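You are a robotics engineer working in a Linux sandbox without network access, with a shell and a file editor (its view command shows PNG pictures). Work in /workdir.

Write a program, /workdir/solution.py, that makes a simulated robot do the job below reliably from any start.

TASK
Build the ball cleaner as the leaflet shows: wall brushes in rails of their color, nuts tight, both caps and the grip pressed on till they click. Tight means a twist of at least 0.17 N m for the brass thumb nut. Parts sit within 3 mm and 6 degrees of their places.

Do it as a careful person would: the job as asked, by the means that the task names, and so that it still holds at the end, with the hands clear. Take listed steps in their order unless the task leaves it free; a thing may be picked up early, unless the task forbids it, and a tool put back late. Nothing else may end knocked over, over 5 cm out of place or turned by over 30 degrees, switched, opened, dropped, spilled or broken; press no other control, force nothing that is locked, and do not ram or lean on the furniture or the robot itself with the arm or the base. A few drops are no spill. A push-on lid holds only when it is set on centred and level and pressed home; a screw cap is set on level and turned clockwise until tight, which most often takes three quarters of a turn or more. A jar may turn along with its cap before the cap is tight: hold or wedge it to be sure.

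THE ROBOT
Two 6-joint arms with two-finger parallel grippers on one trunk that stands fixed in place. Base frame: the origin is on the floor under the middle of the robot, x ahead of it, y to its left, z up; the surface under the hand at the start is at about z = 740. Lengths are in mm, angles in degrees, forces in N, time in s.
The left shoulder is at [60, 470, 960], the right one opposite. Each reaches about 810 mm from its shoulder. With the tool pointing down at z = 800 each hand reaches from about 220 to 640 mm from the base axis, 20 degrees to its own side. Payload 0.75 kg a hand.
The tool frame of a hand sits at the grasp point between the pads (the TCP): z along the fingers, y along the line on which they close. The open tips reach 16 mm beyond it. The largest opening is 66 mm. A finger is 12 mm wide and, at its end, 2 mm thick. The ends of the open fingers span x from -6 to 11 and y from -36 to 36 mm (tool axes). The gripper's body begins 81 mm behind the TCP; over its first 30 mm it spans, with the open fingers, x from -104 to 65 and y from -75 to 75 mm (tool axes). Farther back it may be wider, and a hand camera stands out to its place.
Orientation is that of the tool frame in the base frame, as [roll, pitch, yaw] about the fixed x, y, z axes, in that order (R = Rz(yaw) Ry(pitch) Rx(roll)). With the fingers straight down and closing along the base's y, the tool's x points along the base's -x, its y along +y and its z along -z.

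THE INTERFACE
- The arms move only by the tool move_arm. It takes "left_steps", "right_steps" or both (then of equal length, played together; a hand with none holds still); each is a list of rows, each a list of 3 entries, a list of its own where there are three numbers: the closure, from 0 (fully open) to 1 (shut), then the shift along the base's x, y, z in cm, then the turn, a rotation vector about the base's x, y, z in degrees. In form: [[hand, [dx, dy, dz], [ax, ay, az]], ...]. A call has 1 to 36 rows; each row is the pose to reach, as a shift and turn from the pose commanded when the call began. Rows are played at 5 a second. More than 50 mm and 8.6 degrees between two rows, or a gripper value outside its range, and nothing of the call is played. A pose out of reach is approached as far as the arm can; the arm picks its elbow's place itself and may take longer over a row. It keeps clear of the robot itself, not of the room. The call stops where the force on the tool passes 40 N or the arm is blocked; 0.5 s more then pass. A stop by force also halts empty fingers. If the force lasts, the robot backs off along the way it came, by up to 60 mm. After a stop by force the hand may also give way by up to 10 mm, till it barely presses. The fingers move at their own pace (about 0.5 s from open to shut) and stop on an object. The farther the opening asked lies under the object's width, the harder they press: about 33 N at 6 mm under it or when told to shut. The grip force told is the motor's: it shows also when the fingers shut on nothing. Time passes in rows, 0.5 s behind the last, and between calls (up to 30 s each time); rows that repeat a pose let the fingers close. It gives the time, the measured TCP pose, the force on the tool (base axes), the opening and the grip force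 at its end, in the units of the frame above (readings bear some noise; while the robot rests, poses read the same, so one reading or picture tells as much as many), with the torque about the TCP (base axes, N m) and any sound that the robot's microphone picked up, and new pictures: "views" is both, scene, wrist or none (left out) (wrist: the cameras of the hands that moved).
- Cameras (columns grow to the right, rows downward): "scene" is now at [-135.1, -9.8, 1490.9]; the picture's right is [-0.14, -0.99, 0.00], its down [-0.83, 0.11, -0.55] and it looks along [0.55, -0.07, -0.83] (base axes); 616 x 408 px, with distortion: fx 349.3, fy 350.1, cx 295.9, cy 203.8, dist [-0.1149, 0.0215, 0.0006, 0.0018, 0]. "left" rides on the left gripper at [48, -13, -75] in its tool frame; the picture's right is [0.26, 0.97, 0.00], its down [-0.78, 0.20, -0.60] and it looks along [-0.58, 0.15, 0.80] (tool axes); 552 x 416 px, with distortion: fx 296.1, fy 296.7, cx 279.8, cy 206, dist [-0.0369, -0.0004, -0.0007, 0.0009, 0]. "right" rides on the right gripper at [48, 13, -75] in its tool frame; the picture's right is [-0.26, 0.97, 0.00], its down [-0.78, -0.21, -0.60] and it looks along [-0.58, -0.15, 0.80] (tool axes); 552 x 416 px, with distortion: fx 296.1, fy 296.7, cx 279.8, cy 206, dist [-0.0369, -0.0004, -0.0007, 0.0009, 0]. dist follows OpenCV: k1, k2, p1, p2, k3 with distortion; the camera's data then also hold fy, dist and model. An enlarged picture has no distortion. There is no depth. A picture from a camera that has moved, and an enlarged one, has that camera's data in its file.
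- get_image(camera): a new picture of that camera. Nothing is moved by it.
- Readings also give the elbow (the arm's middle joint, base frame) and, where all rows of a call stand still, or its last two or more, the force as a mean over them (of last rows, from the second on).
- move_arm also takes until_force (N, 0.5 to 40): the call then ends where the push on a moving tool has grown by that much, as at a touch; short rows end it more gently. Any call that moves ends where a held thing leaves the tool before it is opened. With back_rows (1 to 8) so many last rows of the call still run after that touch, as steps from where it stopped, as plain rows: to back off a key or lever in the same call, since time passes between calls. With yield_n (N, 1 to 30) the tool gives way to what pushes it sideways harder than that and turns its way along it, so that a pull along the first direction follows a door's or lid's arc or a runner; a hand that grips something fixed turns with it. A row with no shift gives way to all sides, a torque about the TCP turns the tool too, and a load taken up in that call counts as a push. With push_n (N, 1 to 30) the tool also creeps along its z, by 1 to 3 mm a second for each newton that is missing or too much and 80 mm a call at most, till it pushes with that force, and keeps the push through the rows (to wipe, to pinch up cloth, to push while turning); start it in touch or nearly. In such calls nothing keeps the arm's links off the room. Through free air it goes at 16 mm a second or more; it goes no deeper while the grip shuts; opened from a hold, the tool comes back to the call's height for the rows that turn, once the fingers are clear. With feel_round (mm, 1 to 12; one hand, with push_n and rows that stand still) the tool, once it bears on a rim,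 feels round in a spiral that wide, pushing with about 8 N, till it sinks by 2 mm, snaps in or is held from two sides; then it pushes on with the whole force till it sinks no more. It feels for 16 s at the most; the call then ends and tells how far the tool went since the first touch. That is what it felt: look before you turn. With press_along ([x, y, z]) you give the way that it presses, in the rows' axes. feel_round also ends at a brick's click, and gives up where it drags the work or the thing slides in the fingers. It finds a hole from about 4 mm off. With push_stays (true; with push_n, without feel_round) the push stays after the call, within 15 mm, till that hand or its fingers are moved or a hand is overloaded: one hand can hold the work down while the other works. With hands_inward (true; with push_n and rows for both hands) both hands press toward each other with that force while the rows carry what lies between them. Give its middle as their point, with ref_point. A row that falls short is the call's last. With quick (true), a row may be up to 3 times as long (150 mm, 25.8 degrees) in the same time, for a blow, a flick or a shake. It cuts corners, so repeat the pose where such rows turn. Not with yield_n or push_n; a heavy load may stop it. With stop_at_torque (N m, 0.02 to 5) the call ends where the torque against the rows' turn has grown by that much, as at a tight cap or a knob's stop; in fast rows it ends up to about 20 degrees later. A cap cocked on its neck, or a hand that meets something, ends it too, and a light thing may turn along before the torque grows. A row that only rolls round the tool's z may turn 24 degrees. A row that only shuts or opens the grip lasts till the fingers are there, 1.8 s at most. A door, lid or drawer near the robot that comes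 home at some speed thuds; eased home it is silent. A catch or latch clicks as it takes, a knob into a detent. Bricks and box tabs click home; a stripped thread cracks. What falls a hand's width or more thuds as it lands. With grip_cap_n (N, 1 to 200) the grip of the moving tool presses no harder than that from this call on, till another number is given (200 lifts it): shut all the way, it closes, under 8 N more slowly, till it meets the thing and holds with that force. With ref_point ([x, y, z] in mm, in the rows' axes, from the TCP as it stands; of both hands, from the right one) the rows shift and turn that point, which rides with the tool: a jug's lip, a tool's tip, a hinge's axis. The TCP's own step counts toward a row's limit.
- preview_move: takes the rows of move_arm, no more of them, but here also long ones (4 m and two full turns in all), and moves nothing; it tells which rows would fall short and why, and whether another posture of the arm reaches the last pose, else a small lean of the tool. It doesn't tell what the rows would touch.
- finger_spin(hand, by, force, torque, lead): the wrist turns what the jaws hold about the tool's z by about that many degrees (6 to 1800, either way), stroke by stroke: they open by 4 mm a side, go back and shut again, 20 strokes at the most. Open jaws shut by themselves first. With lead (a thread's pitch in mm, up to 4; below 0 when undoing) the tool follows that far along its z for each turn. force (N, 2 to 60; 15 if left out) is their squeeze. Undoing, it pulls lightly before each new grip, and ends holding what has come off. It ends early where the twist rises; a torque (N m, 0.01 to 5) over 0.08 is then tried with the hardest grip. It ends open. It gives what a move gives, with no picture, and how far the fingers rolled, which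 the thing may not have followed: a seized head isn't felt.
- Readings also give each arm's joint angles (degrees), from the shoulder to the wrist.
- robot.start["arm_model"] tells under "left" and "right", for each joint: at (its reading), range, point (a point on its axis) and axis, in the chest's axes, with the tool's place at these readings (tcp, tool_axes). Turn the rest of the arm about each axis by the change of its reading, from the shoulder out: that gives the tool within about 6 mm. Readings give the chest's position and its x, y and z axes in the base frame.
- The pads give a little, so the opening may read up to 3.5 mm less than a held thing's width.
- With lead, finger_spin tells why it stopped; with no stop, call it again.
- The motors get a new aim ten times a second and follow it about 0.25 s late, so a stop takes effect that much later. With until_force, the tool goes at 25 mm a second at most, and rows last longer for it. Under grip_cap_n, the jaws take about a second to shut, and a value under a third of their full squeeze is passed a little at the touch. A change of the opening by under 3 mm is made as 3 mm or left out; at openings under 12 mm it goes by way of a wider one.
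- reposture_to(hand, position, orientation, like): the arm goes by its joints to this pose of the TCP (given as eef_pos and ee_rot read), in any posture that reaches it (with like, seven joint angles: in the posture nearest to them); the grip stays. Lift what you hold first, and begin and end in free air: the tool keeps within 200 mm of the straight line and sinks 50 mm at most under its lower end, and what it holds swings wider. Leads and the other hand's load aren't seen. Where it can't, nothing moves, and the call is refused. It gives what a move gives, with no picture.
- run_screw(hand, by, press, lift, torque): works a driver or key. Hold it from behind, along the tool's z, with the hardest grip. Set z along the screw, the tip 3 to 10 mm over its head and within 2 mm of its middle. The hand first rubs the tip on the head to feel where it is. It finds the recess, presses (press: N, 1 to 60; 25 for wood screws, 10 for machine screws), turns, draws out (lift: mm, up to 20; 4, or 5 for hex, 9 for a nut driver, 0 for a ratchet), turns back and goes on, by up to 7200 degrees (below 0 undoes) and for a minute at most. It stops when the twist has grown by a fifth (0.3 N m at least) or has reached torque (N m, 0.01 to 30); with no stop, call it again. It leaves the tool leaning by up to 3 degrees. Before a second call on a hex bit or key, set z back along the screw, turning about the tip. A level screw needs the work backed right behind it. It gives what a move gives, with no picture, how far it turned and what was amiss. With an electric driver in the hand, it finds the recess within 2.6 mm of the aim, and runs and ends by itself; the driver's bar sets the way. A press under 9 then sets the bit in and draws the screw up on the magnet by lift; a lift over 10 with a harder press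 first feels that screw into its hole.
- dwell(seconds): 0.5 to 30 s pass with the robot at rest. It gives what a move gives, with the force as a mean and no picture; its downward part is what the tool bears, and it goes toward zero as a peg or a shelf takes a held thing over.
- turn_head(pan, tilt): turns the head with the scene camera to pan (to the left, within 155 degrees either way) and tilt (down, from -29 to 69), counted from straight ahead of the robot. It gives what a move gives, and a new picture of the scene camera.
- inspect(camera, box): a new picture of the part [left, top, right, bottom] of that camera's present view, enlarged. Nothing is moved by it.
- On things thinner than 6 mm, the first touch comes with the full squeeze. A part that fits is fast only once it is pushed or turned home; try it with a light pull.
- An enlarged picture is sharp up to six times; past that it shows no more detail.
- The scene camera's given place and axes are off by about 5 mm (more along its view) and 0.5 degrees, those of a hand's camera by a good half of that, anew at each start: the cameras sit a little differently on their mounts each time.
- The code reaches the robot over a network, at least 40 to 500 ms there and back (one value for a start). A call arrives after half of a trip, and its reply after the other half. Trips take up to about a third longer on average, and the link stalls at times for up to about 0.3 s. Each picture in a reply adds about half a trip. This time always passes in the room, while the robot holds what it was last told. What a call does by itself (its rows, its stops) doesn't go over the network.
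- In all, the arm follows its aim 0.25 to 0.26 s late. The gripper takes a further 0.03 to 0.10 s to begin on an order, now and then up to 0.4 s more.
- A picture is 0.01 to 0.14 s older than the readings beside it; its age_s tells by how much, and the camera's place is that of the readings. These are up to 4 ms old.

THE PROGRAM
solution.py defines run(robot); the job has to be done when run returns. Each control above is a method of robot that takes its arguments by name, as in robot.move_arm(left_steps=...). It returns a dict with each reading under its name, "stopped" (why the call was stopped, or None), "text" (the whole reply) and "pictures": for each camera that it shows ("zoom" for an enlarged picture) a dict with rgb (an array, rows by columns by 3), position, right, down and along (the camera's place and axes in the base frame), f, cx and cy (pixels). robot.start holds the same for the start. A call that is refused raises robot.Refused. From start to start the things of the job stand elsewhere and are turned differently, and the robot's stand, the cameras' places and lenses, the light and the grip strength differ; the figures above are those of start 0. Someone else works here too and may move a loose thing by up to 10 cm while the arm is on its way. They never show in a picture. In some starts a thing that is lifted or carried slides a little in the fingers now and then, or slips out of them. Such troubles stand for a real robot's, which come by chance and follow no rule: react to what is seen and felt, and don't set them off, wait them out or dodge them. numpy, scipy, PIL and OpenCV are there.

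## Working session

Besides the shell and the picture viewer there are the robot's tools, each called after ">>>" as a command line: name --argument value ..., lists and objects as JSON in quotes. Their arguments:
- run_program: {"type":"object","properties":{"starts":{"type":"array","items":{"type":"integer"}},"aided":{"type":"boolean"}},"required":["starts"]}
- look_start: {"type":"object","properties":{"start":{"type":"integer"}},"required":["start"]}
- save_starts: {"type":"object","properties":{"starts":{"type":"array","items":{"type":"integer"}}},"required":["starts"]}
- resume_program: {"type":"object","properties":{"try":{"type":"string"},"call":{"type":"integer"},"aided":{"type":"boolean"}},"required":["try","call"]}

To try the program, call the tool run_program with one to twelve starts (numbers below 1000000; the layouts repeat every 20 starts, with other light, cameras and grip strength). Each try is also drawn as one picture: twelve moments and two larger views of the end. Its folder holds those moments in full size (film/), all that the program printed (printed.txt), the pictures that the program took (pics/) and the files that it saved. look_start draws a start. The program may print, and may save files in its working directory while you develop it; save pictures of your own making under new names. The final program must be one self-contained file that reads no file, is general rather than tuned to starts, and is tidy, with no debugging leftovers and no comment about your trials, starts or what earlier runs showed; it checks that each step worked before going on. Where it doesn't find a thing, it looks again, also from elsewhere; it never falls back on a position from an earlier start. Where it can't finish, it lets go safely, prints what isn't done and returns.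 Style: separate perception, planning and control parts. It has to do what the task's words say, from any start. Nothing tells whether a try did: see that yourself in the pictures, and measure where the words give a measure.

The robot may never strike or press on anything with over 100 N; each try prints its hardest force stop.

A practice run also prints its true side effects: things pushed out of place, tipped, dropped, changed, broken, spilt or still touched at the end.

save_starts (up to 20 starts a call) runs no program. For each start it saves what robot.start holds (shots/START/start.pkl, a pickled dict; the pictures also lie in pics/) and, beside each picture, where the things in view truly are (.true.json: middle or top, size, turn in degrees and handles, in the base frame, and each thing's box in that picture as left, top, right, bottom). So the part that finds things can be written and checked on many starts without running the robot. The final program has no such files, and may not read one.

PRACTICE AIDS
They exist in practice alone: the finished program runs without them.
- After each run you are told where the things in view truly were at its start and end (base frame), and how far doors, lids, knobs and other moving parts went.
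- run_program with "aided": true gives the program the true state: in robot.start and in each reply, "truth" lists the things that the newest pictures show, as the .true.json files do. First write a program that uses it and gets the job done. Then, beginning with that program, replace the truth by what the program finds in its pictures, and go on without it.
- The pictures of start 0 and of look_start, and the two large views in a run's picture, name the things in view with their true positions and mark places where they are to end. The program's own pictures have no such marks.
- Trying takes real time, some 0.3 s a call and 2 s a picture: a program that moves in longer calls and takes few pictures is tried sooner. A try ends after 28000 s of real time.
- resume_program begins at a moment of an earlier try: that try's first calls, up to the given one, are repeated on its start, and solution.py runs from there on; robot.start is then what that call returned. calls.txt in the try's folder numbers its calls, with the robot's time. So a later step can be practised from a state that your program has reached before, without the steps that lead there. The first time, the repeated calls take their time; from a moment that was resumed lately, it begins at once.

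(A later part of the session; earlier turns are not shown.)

```bash
cd /workdir; cat src/e_scene.py
```

```text
# =============================================================================
# Perception: finding and following the things in pictures
# =============================================================================

Shot = namedtuple("Shot", "picture camera")
Area = namedtuple("Area", "middle half")
# How a thing lies on its patch of ground, how far it may be off that, and how near to and far from the tub.
Stance = namedtuple("Stance", "rest slack fallen zone", defaults=[(0, np.inf)])
Sighting = namedtuple("Sighting", "score ground stance shot")
TABLE_HEIGHT = 740.0
TABLE = Area((500, 0), (250, 560))
TILES = [Area((x, y), (148, 210)) for x in (292, 578) for y in (0, 390, -390)]
FINGERS_SHARE, ENOUGH_POINTS = 0.6, 25
# About this much of a board is hidden by the parts on it.
COVERED_SHARE = 0.15
# Each further survey is made with another pan and tilt of the head, and asks a lower score of a sighting.
SURVEYS = [(0, 46, 0.98), (14, 54, 0.92), (-14, 54, 0.88), (0, 38, 0.84)]
BASES = ("board", "tub")
BEARERS = (*BASES, "floor brush", "lid")
FALLEN_SLACK, ASLANT_SLACK = spread(0, 0, 1.5, 4, 4, 0), spread(3, 3, 14, 7, 7, 2)
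DETAIL_SLACK = spread(0.5, 0.5, 0.5, 0.3, 0.3, 1.5)
# The heights, tilts and zones at which a wide part may lie: on low things, on the tub, or leaning against that.
ASLANT = [(15, 0, (0, np.inf)), (25, 14, (100, np.inf)), (85, 0, (0, 80)), (100, 0, (0, 80)), (92, 13, (0, 80)),
          (90, 26, (0, 80)), (40, 25, (70, 190)), (50, 34, (60, 150)), (58, 42, (60, 150)), (66, 50, (60, 150))]


def standing(shift, yaw):
    """Covariance of a thing that stands flat."""
    return spread(shift, shift, 0.15, 0.08, 0.08, yaw)


def laid_out(thing):
    """The stance in which a thing stands in the kit."""
    height = ON_PEGS.get(thing.name, 0)
    return Stance(upright(z=height), spread(0, 0, 4, 0.3, 0.3, 0) * bool(height), False)


def all_stances(thing):
    """The stances in which a thing may be found after a fall; a wide one may lie aslant on other things."""
    stances = [laid_out(thing)] + [Stance(rest, FALLEN_SLACK, True) for rest in rests(thing.name)]
    return stances + [Stance(pose(height * UP, turn((0, tilt, 0))), ASLANT_SLACK, True, zone)
                      for height, tilt, zone in ASLANT if thing.name in BODIES]


def looks(thing, stance):
    """The model by which a thing is looked for in a stance, and the turn after which that looks the same again."""
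    model, period = (BODIES[thing.name], 0) if stance.fallen and thing.name in BODIES else (thing.model, thing.period)
    return model, period if abs(stance.rest[2, 2]) > 0.999 else 360


def alike(first, second, distance, any_yaw=False):
    """Tells whether two poses are within a distance, and turned about the same way."""
    change = np.linalg.norm(first - second, axis=0)
    return change[3] < distance and change[2 * any_yaw:3].max() < 0.43


def grid(area, step):
    """Spots that cover an area."""
    axes = [np.arange(centre - reach, centre + reach + step / 2, step) for centre, reach in zip(*area)]
    return np.array(np.meshgrid(*axes)).reshape(2, -1).T


def on_table(area, step):
    return np.insert(grid(area, step), 2, TABLE_HEIGHT, axis=1)


def table_colour(shot):
    """The colour of the bare table in a picture, beside which all others are judged; it may lie past pure white."""
    spots = apply(inverse(shot.camera.pose), on_table(TABLE, 12))
    samples = shot.picture.smooth[shot.picture.indices(spots[shot.picture.shows(spots)])]
    blueness = samples[:, 2] / samples.sum(1)
    pale = samples.sum(1) > 0.8 * np.median(samples.sum(1))
    white = np.median(samples[pale & (blueness >= np.percentile(blueness[pale], 65))], axis=0)
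    return np.where(white > 253, 265, white)


class Scene:
    """The things on the table and the three cameras that see them."""

    def __init__(self, body, belief):
        self.body, self.belief = body, belief
        self.table = Frame(belief, None, upright(z=TABLE_HEIGHT), spread(0.01, 0.01, 2, 0.01, 0.01, 0.01))
        self.neck = Frame(belief, None, np.eye(4), np.eye(6))
        self.head = Frame(belief, self.neck, np.eye(4), spread(5, 5, 8, 0.5, 0.5, 0.5))
        self.kit = [Thing(belief, name) for name in KIT]
        self.tub = self.kit[KIT.index("tub")]
        self.overview, self.white, self.good_score = None, None, None

    @property
    def things(self):
        return [thing for thing in self.kit if thing.root.parent]

    @property
    def missing(self):
        return [thing for thing in self.kit if not thing.parent]

    def named(self, name):
        return [thing for thing in self.things if thing.name == name]

    def turning_with(self, thing):
        """What rides on the rotor, the topmost first, if a thing is the rotor or one of those."""
        riders = [rider for rider in self.things for rotor in self.named("rotor") if rider.rides_on(rotor)]
        return sorted(riders, key=lambda rider: -rider.top) if thing.name == "rotor" or thing in riders else []

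    def turn_head(self, pan, tilt):
        self.overview = Picture(self.body.call("turn_head", pan=pan, tilt=tilt)["pictures"]["scene"])
        self.neck.put(None, self.overview.read, spread(1, 1, 1, 0.15, 0.15, 0.15))
        self.white = table_colour(Shot(self.overview, self.head))

    def white_of(self, shot):
        return self.white if shot.camera is self.head else table_colour(shot)

    def hand_shot(self, arm):
        reply = self.body.call("get_image", camera=arm.side)
        return Shot(Picture(reply["pictures"][arm.side]), arm.camera)

    def zoom(self, points, margin=15):
        """An enlarged scene picture that shows some points."""
        spots = apply(inverse(self.head.pose), points)
        pixels, size = self.overview.project(spots), self.overview.size
        half = np.ptp(pixels, axis=0) / 2 + margin * self.overview.focal / spots[:, 2].mean()
        half = size / 2 * np.clip(np.max(2 * half / size), 1 / 7, 1)
        middle = np.clip((pixels.min(0) + pixels.max(0)) / 2, half, size - half)
        box = np.r_[middle - half, middle + half].round().astype(int).tolist()
        return Shot(Picture(self.body.call("inspect", camera="scene", box=box)["pictures"]["zoom"]), self.head)

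    def blockers(self, shot, seen=()):
        """All that can hide the things `seen`, in the camera's frame."""
        lumps = [(thing.model, thing.pose) for thing in self.things if thing not in seen and thing.name != "board"]
        for arm in self.body.arms:
            lumps += [(lump, arm.tool.pose @ at) for lump, at in fingers(arm.width)]
            lumps += [] if shot.camera is arm.camera else arm.lumps()
        to_camera = inverse(shot.camera.pose)
        return [(lump, to_camera @ at) for lump, at in lumps + [(TRUNK, np.eye(4))]]

    def match(self, shot, frame, members, blockers, least, doubt=None):
        """Fits models that ride on a frame to a picture; learns from a fit with the `least` share and returns it.

        Where the frame fits clearly better once `doubt` is allowed for, it is taken to have shifted.
        """
        prior, rows = frame.seen_from(shot.camera)
        points = np.vstack([apply(at, model.points) for model, at in members])
        sight = np.r_[(points.min(0) + points.max(0)) / 2 - inverse(prior)[:3, 3], 0, 0, 0]
        sight *= 0.001 + 0.15 / np.linalg.norm(np.ptp(points, axis=0))
        cov = rows @ self.belief.cov @ rows.T + spread(0.1, 0.1, 0.1, 0.1, 0.1, 0.1) + np.outer(sight, sight)
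        found = fit(shot.picture, members, prior, cov, blockers)
        if doubt is not None and found.share < 0.8 and found.count >= ENOUGH_POINTS:
            shifted = fit(shot.picture, members, prior, cov + doubt, blockers)
            better = found.share + max(0.08, 8 / found.count)
            if shifted.share > max(better, least + 0.04) and shifted.count >= ENOUGH_POINTS:
                frame.loosen(doubt)
                found, cov = shifted, cov + doubt
        if found.share >= least:
            self.belief.learn(rows, cov, pose_twist(inverse(prior) @ found.pose), found.cov)
        return found

    def measure(self, shot, thing, doubt=None):
        """Measures a thing, and the tub or a board with what stands firmly on it.

        Tells whether it is there, or None if it is hidden.
        """
        group = [thing] + [other for other in self.things
                           if other.parent is thing and thing.parent is self.table and other.name != "rotor"]
        members = [(member.model, inverse(thing.pose) @ member.pose) for member in group]
        found = self.match(shot, thing, members, self.blockers(shot, group), thing.share,
                           thing.doubt if doubt is None else doubt)
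        return True if found.share >= thing.share else False if found.count >= ENOUGH_POINTS else None

    def calibrate(self, arm, picture):
        """Finds how a hand's camera sits, from its view of its own fingers."""
        found = self.match(Shot(picture, arm.camera), arm.tool, fingers(arm.width), (), FINGERS_SHARE)
        return found.share >= FINGERS_SHARE

    def realign(self, shot, thing):
        """Tells apart the poses in which a thing looks nearly the same; returns whether it was much mistaken."""
        placed, blockers, white = thing.seen_from(shot.camera)[0], self.blockers(shot, [thing]), self.white_of(shot)
        if thing.name in WALL_BRUSHES:
            lead = contest(shot.picture, white, thing.model, placed, placed @ END_FOR_END, blockers)
            mistake = END_FOR_END if lead < -0.1 else np.eye(4)
        else:
            turns, detail, weight = LOOKALIKES[thing.name]
            fits = [fit(shot.picture, [(detail, np.eye(4))], guess, DETAIL_SLACK, blockers + [(thing.model, guess)])
                    for guess in placed @ turns]
            best = max(fits, key=lambda found: found.share
                       + weight * colour_fit(shot.picture, white, detail, found.pose, ())[0])
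            mistake = min(turns, key=lambda other: angle_between(placed @ other, best.pose))
        thing.recast(mistake)
        return angle_between(mistake, np.eye(4)) > 10

    def recheck(self, part):
        """Looks from the head at a part that had fallen; returns whether it was mistaken for a lookalike pose."""
        if not part.fallen or part.name not in (*WALL_BRUSHES, *BODIES):
            return False
        shot = self.zoom(part.corners)
        return bool(self.measure(shot, part)) and self.realign(shot, part)

    @property
    def bearers(self):
        """The things on which a fallen part may come to lie."""
        return [thing for thing in self.things if thing.name in BEARERS and tilt_of(thing.pose) < 10]

    def support(self, spots, bearers):
        """The height of the table and of each of some things over each spot."""
        heights = [np.full(len(spots), self.table.pose[2, 3])]
        for bearer in bearers:
            local = apply(inverse(bearer.pose), np.insert(spots, 2, bearer.pose[2, 3], axis=1))
            heights.append(bearer.pose[2, 3] + bearer.model.top(local[:, :2]))
        return np.array(heights)

    def explained(self, shot, thing, placed):
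        """Tells whether the robot or known things show where a thing would, at a pose in the camera's frame."""
        points = apply(placed, thing.model.surface(inverse(placed)[:3, 3], 60)[0])
        met = hidden(points, self.blockers(shot, self.things))
        for other in self.things:
            if (other.name == "board") == (thing.name == "board"):
                local = inverse(other.pose) @ shot.camera.pose
                ends = points * (1.005 if other.name in BEARERS else 2)
                met |= other.model.trace(np.tile(local[:3, 3], (len(points), 1)), apply(local, ends)).any(1)
        return met.mean() > 0.6

    def seeds(self, shot, white, thing, area, stance):
        """Yields the likely poses of the ground under a thing in some stance, with their covariance."""
        to_camera, step = inverse(shot.camera.pose), max(3.0, thing.size / 45)
        spots = grid(area, step)
        away = np.linalg.norm(spots - self.tub.pose[:2, 3], axis=1)
        spots = spots[(away >= stance.zone[0]) & (away < stance.zone[1])]
        anywhere = stance.fallen and thing.name not in BODIES
        bearers = [] if thing.name in BASES else self.bearers if anywhere else self.named("board")
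        spots = apply(to_camera, np.c_[spots, self.support(spots, bearers).max(0)])
        spots = spots[shot.picture.shows(spots)]
        model, period = looks(thing, stance)
        yaw_step = max(6.0, np.degrees(3 * step / thing.size))
        turns = [to_camera[:3, :3] @ turn((0, 0, yaw)) for yaw in np.arange(0, period or 1, yaw_step)]
        cov = stance.slack + spread(step, step, 0.3, 0.3, 0.3, 0.6 * yaw_step if period else 0.01)
        tried = []
        for ground in sweep(shot.picture, white, model, stance.rest, turns, spots, step) if len(spots) else ():
            if not any(alike(ground, other, thing.size / 4) for other in tried) \
                    and not self.explained(shot, thing, ground @ stance.rest):
                tried.append(ground)
                yield ground, cov

    def judge(self, shot, white, thing, stance, ground, cov):
        """Fits a thing to a picture from a guess, and scores how well its edges and colours show."""
        blockers = self.blockers(shot, [other for other in self.things if not stance.fallen])
        model = looks(thing, stance)[0]
        for _ in range(2):
            found = fit(shot.picture, [(model, stance.rest)], ground, cov, blockers)
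            ground = found.pose
        inside, beside = colour_fit(shot.picture, white, model, ground @ stance.rest, blockers)
        if thing.name in MIRRORING:
            inside = max(inside, min(0.85, 2 * inside))
        elif thing.name == "board":
            inside += COVERED_SHARE
        placed = shot.camera.pose @ ground
        score = found.share + 0.6 * inside - 0.5 * beside + 0.2 * (thing.name in BASES) \
            - 0.1 * sum(alike(placed @ stance.rest, miss, 6, not thing.period) for miss in thing.misses)
        middle, normal = (ground @ stance.rest)[:3, [3, 2]].T
        edge_on = thing.name in BODIES and abs(normal @ middle) < 0.15 * np.linalg.norm(middle)
        plain = inside > 0.5 and found.share > thing.share and found.count >= ENOUGH_POINTS and not edge_on \
            and shot.picture.shows(apply(ground @ stance.rest, thing.model.hull)).mean() > 0.85 \
            and not self.explained(shot, thing, ground @ stance.rest)
        return Sighting(score if plain else score - 1, placed, stance, shot)

    def sightings(self, shot, thing, area, stances):
        """The poses in an area at which a picture seems to show a thing, the best first."""
        white = self.white_of(shot)
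        found = [self.judge(shot, white, thing, stance, *seed)
                 for stance in stances for seed in islice(self.seeds(shot, white, thing, area, stance), 5)]
        return sorted(found, key=lambda sighting: -sighting.score)

    def accept(self, thing, sightings):
        """Takes a thing to lie at the best of some sightings if that is good; tells whether it is."""
        score, placed, stance, shot = max(sightings, key=lambda sighting: sighting.score, default=[0] * 4)
        if score < self.good_score:
            return False
        boards = [] if thing.name in BASES else self.named("board")
        index = self.support(placed[None, :2, 3], boards).argmax()
        parent = ([self.table] + boards)[index]
        local = inverse(parent.pose) @ placed
        if not stance.fallen:
            local = upright(*local[:2, 3], parent.model.high[2] if index else 0, yaw_of(local) if thing.period else 0)
        yaw = 4 if thing.period or stance.fallen else 0.01
        thing.put(parent, local @ stance.rest, carried(inverse(stance.rest), standing(12, yaw) + stance.slack))
        thing.doubt = carried(inverse(stance.rest), standing(4, yaw))
        thing.fallen = stance.fallen
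        if stance.fallen and thing.name in (*WALL_BRUSHES, *BODIES):
            self.realign(shot, thing)
        self.measure(shot, thing)
        if stance.fallen and thing.name in BODIES:
            self.keep_above(thing, boards)
        return True

    def keep_above(self, thing, boards):
        """Takes in that a thing has not sunk into the table or a board."""
        points = apply(thing.pose, thing.model.hull)
        sunk = np.percentile(self.support(points[:, :2], boards).max(0) - points[:, 2], 90)
        if sunk > 0:
            thing.constrain([np.r_[thing.pose[2, :3], 0, 0, 0]], [sunk], [0.1])

    def comb(self, views, things):
        """Looks for things that stand as they are laid out, in some shots with the area to search in each."""
        in_vain = set()
        for thing in things:
            if thing.name in in_vain or not self.accept(thing, [
                    found for shot, area in views for found in self.sightings(shot, thing, area, [laid_out(thing)])]):
                in_vain.add(thing.name)

    def hunt(self, thing, shot, area, hints):
        """Looks for a thing that may have fallen, in an area and at some poses; tells whether it is found.

        What the head sees is checked in close-ups.
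        """
        stances = all_stances(thing)
        found = self.sightings(shot, thing, area, stances)
        if shot.camera is self.head:
            reach, spots = 0.6 * thing.size * CUBE, []
            for sighting in found:
                if all(np.linalg.norm(sighting.ground[:3, 3] - spot) > 25 for spot in spots):
                    spots.append(sighting.ground[:3, 3])
            found = [close for spot in spots[:3]
                     for close in self.sightings(self.zoom(spot + reach), thing, Area(spot[:2], (15, 15)), stances)]
            stance = Stance(np.eye(4), spread(1.5, 1.5, 5, 3, 3, 3), True)
            found += [self.judge(self.zoom(apply(hint, reach)), self.white, thing, stance,
                                 inverse(self.head.pose) @ hint, stance.slack) for hint in hints]
        return self.accept(thing, found)

    def review(self, base):
        """Takes a close look at the tub or a board, and at what is on it; what is gone is then missing."""
        shot = self.zoom(np.vstack([base.corners, base.corners + 50 * UP]), 5)
        if self.measure(shot, base) is False:
            shot = self.zoom(base.corners, 110)
            if not self.measure(shot, base, standing(45, 12)):
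                base.lose()
        for thing in self.things:
            if thing.parent is base and base is not self.tub and self.measure(shot, thing) is False:
                thing.lose()
        return shot

    def survey(self, pan, tilt, good_score):
        """Checks from the head where the things are, and looks over the boards for those that are missing."""
        self.turn_head(pan, tilt)
        self.good_score = good_score
        self.comb([(Shot(self.overview, self.head), TABLE)], [base for base in self.missing if base.name in BASES])
        for tub in self.named("tub"):
            shot = self.review(tub)
            if tub.parent and not any(thing.rides_on(tub) for thing in self.things):
                self.realign(shot, tub)
        views = [(self.review(board), Area(board.pose[:2, 3], np.ptp(board.corners, axis=0)[:2] / 2))
                 for board in self.named("board")]
        self.comb(views, [thing for thing in self.missing if thing.grasp is None])
```

```bash
cd /workdir; cat src/ea_plan.py
```

```text
# =============================================================================
# Planning: where each part goes, and how it is held on the way
# =============================================================================


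class Halt(Exception):
    """Something cannot be done; the text says what."""


class Mishap(Halt):
    """Something did not go as expected, and is worth another try."""


class Grasp:
    """How a part is held: the fingers close along the y of a frame on it, and lean about that.

    `flat` faces also fix its turn in the fingers. Dear grasps open less, to get into tight places.
    """

    def __init__(self, frame, lean, width, flat, cost):
        self.lean, self.width, self.flat, self.cost = lean, width, flat, cost
        self.frame, self.tool = frame, frame @ hand_pose((0, 0, 0), 0, lean)
        self.opening = min(OPEN, width + (18 if cost < 7.5 else 11)) if width else 0

    def moved(self, offset):
        return Grasp(offset @ self.frame, self.lean, self.width, self.flat, self.cost)


class Place(namedtuple("Place", "base seat entry leave rest")):
    """A seat on a base; a part meets it at the height `entry`, is brought down to `leave` and stays at `rest`."""

    @property
    def pose(self):
        return self.base.pose @ self.seat

    def offset_of(self, part):
        """How far a part is from the seat, along the axes of the base."""
        return (inverse(self.base.pose) @ part.pose - self.seat)[:3, 3]

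    def tool_for(self, part, height, aside=(0, 0)):
        """The tool's pose that holds a part at a height over the seat."""
        return self.base.pose @ pose((*aside, height)) @ self.seat @ inverse(part.local)


TURNS = yaws(20)
USUAL_LEANS = (0, 10, 18, 26, 34, 42)
# A part that lies on its side or on its head is taken and turned up with any lean.
ANY_LEANS = range(-180, 180, 10)
SIDE_LEANS = (-90, -63, -50, -40, -25, 50, 63, 90)


def grasps(spots, width, flat=False, leans=USUAL_LEANS, best=0):
    """Grasps at spots that are given as (spot, yaw, cost)."""
    return [Grasp(upright(*spot, yaw), lean, width, flat, cost + abs(lean - best) / 10)
            for spot, yaw, cost in spots for lean in leans]


def all_round(height, cost=0):
    return [((0, 0, height), yaw, cost) for yaw in range(0, 360, 20)]


def end_grasps(spot, length, step):
    """Grasps across the length of a part that lies on its side."""
    return [Grasp(upright(*spot, yaw) @ pose(rotation=turn((side, 0, 0))), 0, length, True, 16)
            for yaw in range(10, 370, step) for side in (-90, 90)]


def round_grasps(height, width, fallen_height, length):
    """Grasps on a round part: the usual ones, and dearer ones for when it has fallen over."""
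    return grasps(all_round(height), width) + grasps(all_round(fallen_height, 4), width, leans=ANY_LEANS) \
        + end_grasps((0, 0, length / 2), length, 20)


BRUSH_GRASPS = grasps([((-1, 0, 55), 0, 0), ((1, 0, 55), 180, 3)], 40, True, (-20, -10, *USUAL_LEANS), 18) \
    + grasps([((-3.5, 0, z), yaw, 6) for z in (54, 6) for yaw in (0, 180)], 40, True, ANY_LEANS[4:-3]) \
    + end_grasps((-3.5, 0, 30), 60, 10)
# The ring is taken by its band: best next to an ear, which the hand's camera then sees, and deep in the fingers.
RING_GRASPS = grasps([((*polar(75, ear + side * 20), height), ear + side * 110, 0.8 * height)
                      for ear in EARS for side in (-1, 1) for height in (0, 2.5, 4.5, 6)], 9, True) \
    + grasps([((*polar(75, angle), 2), angle + side, 6) for angle in range(-180, 180, 10) for side in (-90, 90)
              if np.abs(angle - EARS).min() > 15], 9, True, (-30, -15, 0, 15, 30, 42))
GRASPS = {
    "floor brush": grasps(all_round(20), 23),
    "red wall brush": BRUSH_GRASPS,
    "blue wall brush": BRUSH_GRASPS,
    "rotor": grasps(all_round(60), 12) + grasps(all_round(55, 4), 12, leans=SIDE_LEANS),
    "seal ring": RING_GRASPS,
    "lid": grasps([((*PORT, 13), yaw, cost) for yaw, cost in ((30, 0), (-30, 0), (0, 1), (150, 2), (-150, 2))], 49),
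    "nut": round_grasps(11, 25, 10, 17),
    "port cap": round_grasps(9, 58, 5, 13),
    "bushing": round_grasps(15, 30, 11, 19),
    "crank": grasps([((0, -16, 9), -90, 0), ((0, -16, 9), 90, 3)], 22.5, True)
    + grasps([((*CRANK_PIN, 25), yaw, 6) for yaw in (0, 180)], 8, leans=ANY_LEANS[4:-3]),
    "shaft cap": round_grasps(9, 20.6, 7, 15.5),
    "grip": round_grasps(22, 21.6, 22, 40),
}
# The wrist turns a nut about the tool's own axis.
SPIN_HEIGHT = 11.5
SPINS = grasps([((*polar(-PINCH[0], yaw), SPIN_HEIGHT), yaw, 0) for yaw in range(0, 360, 20)], 25, leans=(0,))
TUB_BY_WALL = grasps([((-74.5, 0, 68), yaw, cost) for yaw, cost in ((-90, 0), (90, 0.5))], 9, True, (15, 26, 34))
TUB_BY_POST = grasps([((0, 0, 44), yaw, 0) for yaw in (-90, 90)], 8, leans=(0, 10, 18))
TUB_BY_PORT = grasps([((*PORT, RIM + 18), yaw, 0) for yaw in range(0, 360, 30)], 49)
TUB_BY_CAP = grasps([((*PORT, RIM + 23), yaw, 0) for yaw in range(0, 360, 30)], 58)


def pokes(part):
    """Ways to set shut fingertips on the top of a part."""
    return grasps(all_round(part.model.high[2] + TIP), 0, leans=(0, 10))


def swivels(grip):
    """Grasps in which the grip can tip along with the crank that it stands on."""
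    return grasps([((0, 0, 22), side + off - yaw_of(grip.local), abs(off) / 5)
                   for side in (-90, 90) for off in (0, -20, 20)], 21.6, leans=(0, 10))


# A step sets a part on the first free seat of its base, and leaves it "loose", "pressed" or "screwed".
Step = namedtuple("Step", "part base seats entry leave finish")
LEAFLET = [
    Step("floor brush", "tub", [upright(z=FLOOR)], POST_TOP - FLOOR, 0, "loose"),
    *[Step(f"{colour} wall brush", "tub", [upright(*polar(62.75, angle), FLOOR, angle)
                                           for angle in RAILS if RAILS[angle] == colour], RAIL_TOP - FLOOR, 25, "loose")
      for colour in ("red", "blue", "red", "blue")],
    Step("rotor", "tub", [upright(z=40)], POST_TOP - 40, 0, "loose"),
    Step("seal ring", "tub", [upright(z=RIM)], STUD_TOP - RIM, 9, "loose"),
    Step("lid", "tub", [upright(z=RIM + 5)], STUD_TOP - RIM - 5, 1, "loose"),
    *[Step("nut", "tub", [upright(*at, RIM + 10) for at in STUDS], STUD_TOP - RIM - 10, 7, "screwed")] * 3,
    Step("port cap", "lid", [upright(*PORT, 9)], 8, 1, "pressed"),
    Step("bushing", "lid", [upright(z=-1.5)], 46.5, 0, "loose"),
    Step("crank", "rotor", [upright(z=69)], 18.5, 0, "loose"),
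    Step("grip", "crank", [upright(*CRANK_PIN, CRANK_TOP)], 25, 7, "pressed"),
    Step("shaft cap", "rotor", [upright(z=81)], 6.5, 2.5, "pressed"),
]
# Here both hands reach all of the tub from straight above.
WORKPLACE = upright(292, -35, 0, 6)
FAR = 80
BARE_TABLE = Area((385, 0), (100, 360))
SETBACK = 8
# A held part is first looked at this far over the entry of its seat.
HOVER = 32


def handy(tool):
    """Tells whether a hand points downward, with its fingers about level with each other and its body over the table."""
    return tool[2, 2] < -0.42 and abs(tool[2, 1]) < 0.35 and apply(tool, PALM_CORNERS)[:, 2].min() > TABLE_HEIGHT - 6


def style(thing, arm, grasp):
    """What matters of a hold: with a round thing, not the side from which it is taken."""
    return arm, grasp if thing.period else (grasp.width, *grasp.tool[2].round(2))


class Planner:
    """Chooses the arm, the grasp and the seat, within reach and clear of all things."""

    def __init__(self, arms, scene):
        self.arms, self.scene = arms, scene

    def clear(self, tool, opening, but):
        """Tells whether the hand at a pose is free of the trunk, the table and all things but one."""
        lumps = [(lump, tool @ at) for lump, at in fingers(opening)] + [(lump, tool) for lump in PALM]
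        corners = np.vstack([apply(at, lump.vertices) for lump, at in lumps])
        bearers = [bearer for bearer in self.scene.bearers if bearer.name in ("board", "lid") and bearer is not but]
        if TRUNK.meets(corners, 20) or np.any(corners[:, 2] < self.scene.support(corners[:, :2], bearers).max(0) - 2.5):
            return False
        points = np.vstack([np.zeros((0, 3))] + [apply(thing.pose, thing.model.points) for thing in self.scene.things
                                                 if thing is not but and thing.name != "board"])
        points = points[np.linalg.norm(points - tool[:3, 3], axis=1) < 180]
        return not any(lump.meets(apply(inverse(at), points), 1.5) for lump, at in lumps)

    def reaches(self, arm, tool):
        """Tells whether an arm reaches a pose with its wrist neither straight nor rolled to its end."""
        joints = arm.posture(tool) if arm.stretch(tool) < arm.REACH - 6 and arm.bend(tool) > 15 else None
        return joints is not None and abs(joints[5]) < 165 and abs(joints[3]) < 100 and joints[4] > 10

    def workable(self, arm, tool, rise, opening, but):
        """Tells whether an arm can come straight down to a pose from some height."""
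        return self.reaches(arm, lifted(tool, rise)) and self.reaches(arm, tool) and self.clear(tool, opening, but)

    def awkwardness(self, arm, tool):
        """A cost for turning the wrist far, for holding it straight, for reaching far and for earlier setbacks."""
        away = tool[:3, 3] - arm.shoulder
        twist = wrap(yaw_of(tool @ DOWN) - np.degrees(np.arctan2(away[1], away[0])))
        return (twist / 130) ** 2 + (22 / (arm.bend(tool) + 1)) ** 2 + (arm.stretch(tool) / 600) ** 4 \
            + SETBACK * sum(alike(tool, setback, 50) for setback in arm.setbacks)

    def holds(self, thing, where, choices):
        """Yields the workable styles of some grasps on a thing at a pose as (cost, arm, grasp), best first."""
        ranked = [(grasp.cost + self.awkwardness(arm, where @ grasp.tool), arm, grasp)
                  for grasp in choices if handy(where @ grasp.tool) for arm in self.arms]
        found = set()
        for cost, arm, grasp in sorted(ranked, key=lambda entry: entry[0]):
            if style(thing, arm, grasp) not in found \
                    and self.workable(arm, where @ grasp.tool, 50, grasp.opening, thing):
                found.add(style(thing, arm, grasp))
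                yield cost, arm, grasp

    def hold(self, thing, choices):
        """The best arm and grasp for a thing where it stands."""
        for _, arm, grasp in self.holds(thing, thing.pose, choices):
            return arm, grasp
        raise Mishap(f"no hand can reach the {thing.name}")

    def handles(self, distance):
        """The grasps by which the tub, with what is on it by now, is drawn over a distance."""
        riders = [thing.name for thing in self.scene.things if thing.rides_on(self.scene.tub)]
        if "lid" in riders:
            return TUB_BY_CAP if "port cap" in riders else TUB_BY_PORT
        return TUB_BY_WALL if riders or distance > FAR else TUB_BY_POST

    def delivery(self, arm, part, grasp, places, limit=np.inf):
        """The cost and the first of some places that suits a part that is held in some way, or None."""
        turned = [(rank, place._replace(seat=place.seat @ spin))
                  for rank, place in enumerate(places) for spin in TURNS[:1 if part.period else None]]
        ranked = [(3 * rank + self.awkwardness(arm, place.pose @ grasp.tool), place)
                  for rank, place in turned if handy(place.pose @ grasp.tool)]
        for cost, place in sorted(ranked, key=lambda entry: entry[0]):
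            tool = lifted(place.pose @ grasp.tool, place.leave)
            if cost < limit and self.workable(arm, tool, place.entry + HOVER - place.leave, grasp.width + 8, part):
                return cost, place
        return None

    def direct(self, part, places):
        """The best arm and grasp to take a part to one of some places, or None."""
        best, least = None, np.inf
        for cost, arm, grasp in self.holds(part, part.pose, GRASPS[part.name]):
            if cost >= least:
                break
            found = self.delivery(arm, part, grasp, places, least - cost)
            if found:
                best, least = (arm, grasp), cost + found[0]
        return best

    def seats(self, part, step):
        """The places of a step that no other part has taken."""
        bases = self.scene.named(step.base)
        if not bases:
            raise Mishap(f"the {step.base} is not in sight")
        rest = 0 if step.finish == "loose" else step.leave
        places = [Place(bases[0], seat, step.entry, step.leave, rest) for seat in step.seats]
        return [place for place in places if not any(
            twin is not part and twin.parent is place.base and np.linalg.norm(place.offset_of(twin)[:2]) < 15
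            for twin in self.scene.named(part.name))]

    def sitting_poses(self, part, step):
        """The poses that a part may have once it is set on one of its seats."""
        return [lifted(place.pose, height) for place in (self.seats(part, step) if self.scene.named(step.base) else ())
                for height in {0, place.leave}]

    def stops(self, part, poses):
        """Places all over the bare table with room for a hand and for a part in one of some poses."""
        spots = grid(BARE_TABLE, 40)
        size = np.abs(np.r_[part.model.low[:2], part.model.high[:2]]).max()
        for thing in self.scene.things:
            if thing is not part:
                local = apply(inverse(thing.pose), np.insert(spots, 2, thing.pose[2, 3], axis=1))
                outside = np.maximum(np.maximum(thing.model.low - local, local - thing.model.high), 0)
                spots = spots[np.linalg.norm(outside, axis=1) > size + (20 if thing.name == "board" else 45)]
        apart = []
        for spot in sorted(spots, key=lambda spot: abs(spot[1] - WORKPLACE[1, 3])):
            if all(np.linalg.norm(spot - other) > 75 for other in apart):
                apart.append(spot)
        return [Place(self.scene.table, upright(*spot, 0, yaw) @ rest, 0, 0, 0) for rest in poses
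                for spot in apart for yaw in range(0, 360, 45 if part.period or abs(rest[2, 2]) < 0.999 else 360)]

    def stages(self, part, places):
        """Yields the stops from which a part gets on to some places: in one move, then in two, and so on."""
        stops, choices = self.stops(part, rests(part.name)), GRASPS[part.name]
        styles = {style(part, arm, grasp): (arm, grasp) for arm in self.arms for grasp in choices}
        while places:
            onward = {key for key, (arm, grasp) in styles.items() if self.delivery(arm, part, grasp, places)}
            useful = [grasp for grasp in choices if any(style(part, arm, grasp) in onward for arm in self.arms)]
            places, farther = [], []
            for stop in stops:
                if any(style(part, *hold[1:]) in onward for hold in self.holds(part, stop.pose, useful)):
                    places.append(stop)
                    yield stop
                else:
                    farther.append(stop)
            stops, styles = farther, {key: hold for key, hold in styles.items() if key not in onward}

    def detour(self, part, holds, places):
        """One of some arms and grasps, and a stop on the way to some places; with no places, any stop will do.

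        A wall brush that gets nowhere from its back is stood on end, from where it tips onto its bristles.
        """
        on_end = self.stops(part, [np.eye(4)])
        stops = chain(self.stages(part, places), on_end, self.stages(part, on_end)) if places \
            else self.stops(part, rests(part.name))
        for stop in stops if holds else ():
            for arm, grasp in holds:
                found = self.delivery(arm, part, grasp, [stop], SETBACK)
                if found:
                    return arm, grasp, found[1]
        raise Mishap(f"no hand can bring the {part.name} to its place")

    def pick(self, part, step):
        """The arm and the grasp that take a part to its seat, or else to a stop on the way there."""
        places = self.seats(part, step)
        return self.direct(part, places) or self.detour(
            part, [hold[1:] for hold in self.holds(part, part.pose, GRASPS[part.name])], places)[:2]

    def place(self, arm, part, places):
        """Where to bring a held part: to one of some places if its grasp will do, else to a stop."""
        found = self.delivery(arm, part, part.grasp, places)
        return found[1] if found else self.detour(part, [(arm, part.grasp)], places)[2]

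    def seat_of(self, part, step):
        """The place of a step in which a part sits, or is as deep as it goes before it is made fast, or None."""
        for place in self.seats(part, step) if part.parent else ():
            off = inverse(place.pose) @ part.pose
            if np.linalg.norm(off[:2, 3]) < 2.7 and -4 < off[2, 3] < place.rest + (4.7 if place.rest else 2.7) \
                    and tilt_of(off) < 12 and (not part.period or abs(yaw_of(off)) < 5.5):
                return place
        return None

    def crank_error(self, crank):
        """By how much the crank points off its way in the leaflet."""
        return abs(yaw_of(inverse(self.scene.tub.pose) @ crank.pose))

    def lookouts(self, spots):
        """Yields for each of some spots an arm, the pose from which its camera looks down on it, and the spot."""
        for spot in spots:
            arm = max(self.arms, key=lambda arm: arm.sign * spot[1])
            away = spot - arm.shoulder[:2]
            goals = [hand_pose((*spot, TABLE_HEIGHT), np.degrees(np.arctan2(away[1], away[0])), lean)
                     @ pose((25, 0, -190)) for lean in (0, 15, 30)]
            for goal in [goal for goal in goals if self.workable(arm, goal, 0, OPEN, None)][:1]:
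                yield arm, goal, spot
```

```bash
cd /workdir; cat src/f_control.py
```

```text
# =============================================================================
# Control: moving two soft arms
# =============================================================================

FULL_SQUEEZE = 200


class Arm:
    """One arm: its readings, its estimated tool and camera, and the aim that its motors hold.

    A joint sags from its aim and rests anywhere within a friction band, so the aim has to lead it.
    Each move also scatters a little, so where the aim lies is learnt over several moves.
    """

    BAND = np.array([0.23, 0.74, 0.35, 0.04, 0.12, 0.17])
    SCATTER = 0.12
    SAG = np.array([0, 0.23, 0.2, 1.3, 1.3, 0]) / 100
    STIFFNESS = np.array([1.35, 3.9, 3.8, 0.8, 1.0, 0.25])
    READ_STIFFNESS = np.array([1.5, 2.0, 2.0, 0.45, 0.45, 0.25])
    REACH = 588.0

    def __init__(self, side, start, belief):
        self.side, self.sign = side, 1 if side == "left" else -1
        chest = pose(start["chest position"], np.transpose(start["chest axes"]))
        self.chain = Chain(start["arm_model"][side], chest)
        self.shoulder = self.chain.points[1]
        # Whether the last joint counts clockwise or the other way, as seen along the fingers.
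        self.sense = np.sign(self.chain.axes[5] @ self.chain.tool[:3, 2])
        self.linkage = Linkage(belief, self.chain, self.chain.rest)
        self.read(start)
        self.tool = Frame(belief, self.linkage, np.eye(4), spread(1.5, 1.5, 2, 0.5, 0.5, 0.5))
        mount = inverse(self.reading) @ Picture(start["pictures"][side]).read
        self.camera = Frame(belief, self.tool, mount, spread(3, 3, 3, 0.4, 0.4, 0.4))
        self.opening = self.width
        # The poses to which something has kept the tool from going.
        self.setbacks = []
        self.lose_aim()

    def read(self, reply):
        def value(name):
            return np.array(reply[f"{self.side}_{name}"], float)

        self.reading = pose(value("eef_pos"), Rotation.from_euler("xyz", value("ee_rot"), True).as_matrix())
        self.force, self.torque = value("force"), value("torque")
        self.width, self.squeeze = float(value("grip_width")), float(value("gripper_force"))
        rounded_joints = value("joint angles")[Chain.JOINTS]
        joints = self.chain.solve(self.reading, rounded_joints)
        self.joints = rounded_joints if joints is None else joints
        self.linkage.read(self.joints)

    @property
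    def closure(self):
        return float(np.clip(1 - self.opening / OPEN, 0, 1))

    @property
    def twist(self):
        """The torque with which the hand turns something clockwise."""
        return -self.torque @ self.reading[:3, 2]

    def lose_aim(self):
        """Guesses the aim anew after the robot has changed it by itself."""
        self.aim, self.unsure = self.joints + self.slack(), np.full(6, 0.4 ** 2)

    def learn_aim(self, moved, lead):
        """Takes in a free move: each joint that slid trails the aim by its lead."""
        slid = (np.abs(moved) > 0.1) & (np.abs(lead) > 0.01)
        slack = np.where(slid, lead, np.clip(self.aim - self.joints, -self.BAND, self.BAND))
        self.unsure = self.unsure + (0.02 + 0.01 * np.linalg.norm(moved[:5])) ** 2
        gain = self.unsure / (self.unsure + self.SCATTER ** 2)
        self.aim = self.aim + gain * (self.joints + slack - self.aim)
        self.unsure *= 1 - gain * slid

    def tool_at(self, joints):
        return self.chain.links(self.linkage.true_joints(joints))[0] @ self.tool.local

    def stretch(self, goal):
        """How far the wrist is from the shoulder with the tool at this pose."""
        return np.linalg.norm(apply(goal, (0, 0, -200)) - self.shoulder)

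    def bend(self, goal):
        """About how far the wrist is bent with the tool at this pose."""
        away, stretch = apply(goal, (0, 0, -200)) - self.shoulder, self.stretch(goal)
        upper, fore = np.linalg.norm(np.diff(self.chain.points[[1, 2, 4]], axis=0), axis=1)
        dip = np.arccos(np.clip((fore ** 2 + stretch ** 2 - upper ** 2) / (2 * fore * stretch), -1, 1)) \
            - np.arcsin(away[2] / stretch)
        forearm = np.r_[np.cos(dip) * away[:2] / np.linalg.norm(away[:2]), -np.sin(dip)]
        return np.degrees(np.arccos(np.clip(forearm @ goal[:3, 2], -1, 1)))

    def posture(self, goal, near=None):
        """Joint readings that put the tool truly at this pose, or None."""
        joints = self.linkage.solve(goal @ inverse(self.tool.local), self.chain.guess(goal) if near is None else near)
        if near is None and joints is not None:
            joints[5] = wrap(joints[5])
        low, high = self.chain.limits.T
        margin = 1 if near is None else -1
        return joints if joints is not None and np.all((joints > low + margin) & (joints < high - margin)) else None

    def line(self, goal, start=None, partly=False):
        """Postures along a straight way of the tool from a posture to a pose, or `partly` as far as it goes."""
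        way = [self.joints if start is None else start]
        first = self.tool_at(way[0])
        twist = pose_twist(inverse(first) @ goal)
        count = int(max(np.linalg.norm(twist[:3]) / 12, np.linalg.norm(twist[3:]) / 8)) + 1
        for share in np.arange(1, count + 1) / count:
            joints = self.posture(first @ twist_pose(share * twist), way[-1])
            if joints is None and not partly:
                raise Mishap(f"the {self.side} arm cannot reach {goal[:3, 3].round()}")
            way.append(way[-1] if joints is None else joints)
        return way

    def effort(self, way, speed):
        """How many rows each stretch of a way needs at a speed in mm for each row."""
        tools = [self.chain.links(joints)[0] for joints in way]
        steps = np.array([pose_twist(inverse(a) @ b) for a, b in zip(tools, tools[1:])])
        return np.maximum(np.linalg.norm(steps[:, :3], axis=1) / speed,
                          np.linalg.norm(steps[:, 3:], axis=1) / min(7.0, speed / 2.5)) + 1e-6

    def paced(self, way, speed):
        """One posture for each row, starting and ending gently."""
        rows = np.r_[0, np.cumsum(self.effort(way, speed))]
        count = int(np.ceil(rows[-1] + 1.5))
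        paces = np.minimum(1, np.minimum(np.arange(count) + 1, np.arange(count)[::-1] + 0.5) / 2)
        marks = np.cumsum(paces) / paces.sum() * rows[-1]
        return np.column_stack([np.interp(marks, rows, column) for column in np.transpose(way)])

    def leading(self, postures):
        """The aims that draw the joints through these postures against their friction."""
        aims, lead, resting = [], np.zeros(6), self.joints
        for joints in postures:
            moving = np.abs(joints - resting) > 0.05
            lead = np.where(moving, np.sign(joints - resting) * self.BAND, lead)
            resting = np.where(moving, joints, resting)
            aims.append(joints + lead)
        return aims

    def eased(self, aims):
        """Some aims, after as many more as it takes to get from the present aim to the first of them."""
        count = int(self.effort([self.aim, aims[0]], 40)[0])
        return [*np.linspace(self.aim, aims[0], count + 2)[1:-1], *aims]

    def straining(self, force):
        """How far the aim must lie beyond the joints to push with a force."""
        tool, points, axes = self.chain.links(self.joints)
        bend = np.cross(axes, tool[:3, 3] - points) @ force / 1000 / self.STIFFNESS
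        return bend + np.clip(bend, -self.BAND, self.BAND)

    def slack(self):
        """How far the aim lies from the joints, as the force reading tells."""
        points, axes = self.chain.links(self.joints)[1:]
        torques = np.r_[np.cross(axes, points[4] - points)[:3] @ self.force / 1000, axes[3:] @ self.torque]
        return -torques / self.READ_STIFFNESS

    def rows(self, aims):
        """The aims as rows of move_arm."""
        start, *tools = (self.chain.links(aim - self.SAG * self.chain.levers(aim))[0] for aim in [self.aim, *aims])
        return [[self.closure, ((tool - start)[:3, 3] / 10).tolist(),
                 turn_vector(tool[:3, :3] @ start[:3, :3].T).tolist()] for tool in tools]

    def lumps(self):
        """The arm and the hand as lumps that can hide things, with their poses."""
        points = self.chain.links(self.joints)[1]
        limbs = [(Wedge(np.vstack([points[a] + 38 * CUBE, points[b] + 38 * CUBE])), np.eye(4))
                 for a, b in ((1, 2), (2, 4))]
        return limbs + [(lump, self.tool.pose) for lump in PALM]


class Body:
    """The robot's controls; every reply updates both arms and the count of parts that clicked home."""

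    def __init__(self, robot, belief):
        self.robot = robot
        self.left, self.right = self.arms = [Arm(side, robot.start, belief) for side in ("left", "right")]
        self.clicks = 0

    def call(self, control, **arguments):
        try:
            reply = getattr(self.robot, control)(**arguments)
        except self.robot.Refused as refusal:
            raise Mishap(f"{control} was refused: {refusal}") from refusal
        if "left_eef_pos" in reply:
            for arm in self.arms:
                arm.read(reply)
        heard = str(reply.get("heard"))
        self.clicks += heard.count("snap") + heard.count("click") - heard.count("pop")
        return reply

    def play(self, tracks, **limits):
        """Plays a list of aims for each arm; returns why they were stopped, or None."""
        length = max(len(aims) for aims in tracks.values())
        tracks = {arm: list(aims) + [aims[-1]] * (length - len(aims)) for arm, aims in tracks.items()}
        first, stopped = 0, None
        while first < length and not stopped:
            last = min(length, first + 36)
            reply = self.call("move_arm", **{f"{arm.side}_steps": arm.rows(aims[first:last])
                                             for arm, aims in tracks.items()}, **limits)
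            stopped = reply["stopped"] or ("out of reach" if "out of reach" in reply["text"] else None)
            for arm, aims in tracks.items():
                arm.aim = aims[last - 1]
                if stopped:
                    arm.lose_aim()
            first = last
        return stopped

    def follow(self, ways, speed, free=True):
        """Draws the arms along ways of postures, through `free` air or not; returns why they were stopped."""
        tracks = {arm: arm.eased(arm.leading(arm.paced(way, speed))) for arm, way in ways.items()}
        before = {arm: arm.joints for arm in ways}
        stopped = self.play(tracks)
        if free and not stopped:
            for arm, way in ways.items():
                arm.learn_aim(arm.joints - before[arm], tracks[arm][-1] - way[-1])
        return stopped

    def strain(self, arm, aim):
        """Eases the aim of an arm that bears on something to a new one."""
        return self.play({arm: [*np.linspace(arm.aim, aim, 5)[1:], aim]})

    def grip(self, arm, opening):
        """Opens or shuts a hand that stands still."""
        arm.opening = min(opening, OPEN)
        self.play({arm: [arm.aim] * 3}, grip_cap_n=FULL_SQUEEZE)

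    def roll(self, arm, angle, pace=22, aim=None, **limits):
        """Waits for the fingers, takes up an aim and rolls to a clockwise angle; returns why it was stopped."""
        start = arm.aim if aim is None else aim
        end = np.r_[start[:5], arm.sense * angle]
        return self.play({arm: [arm.aim, *np.linspace(start, end, int(abs(end - start)[5] / pace) + 2)]}, **limits)
```

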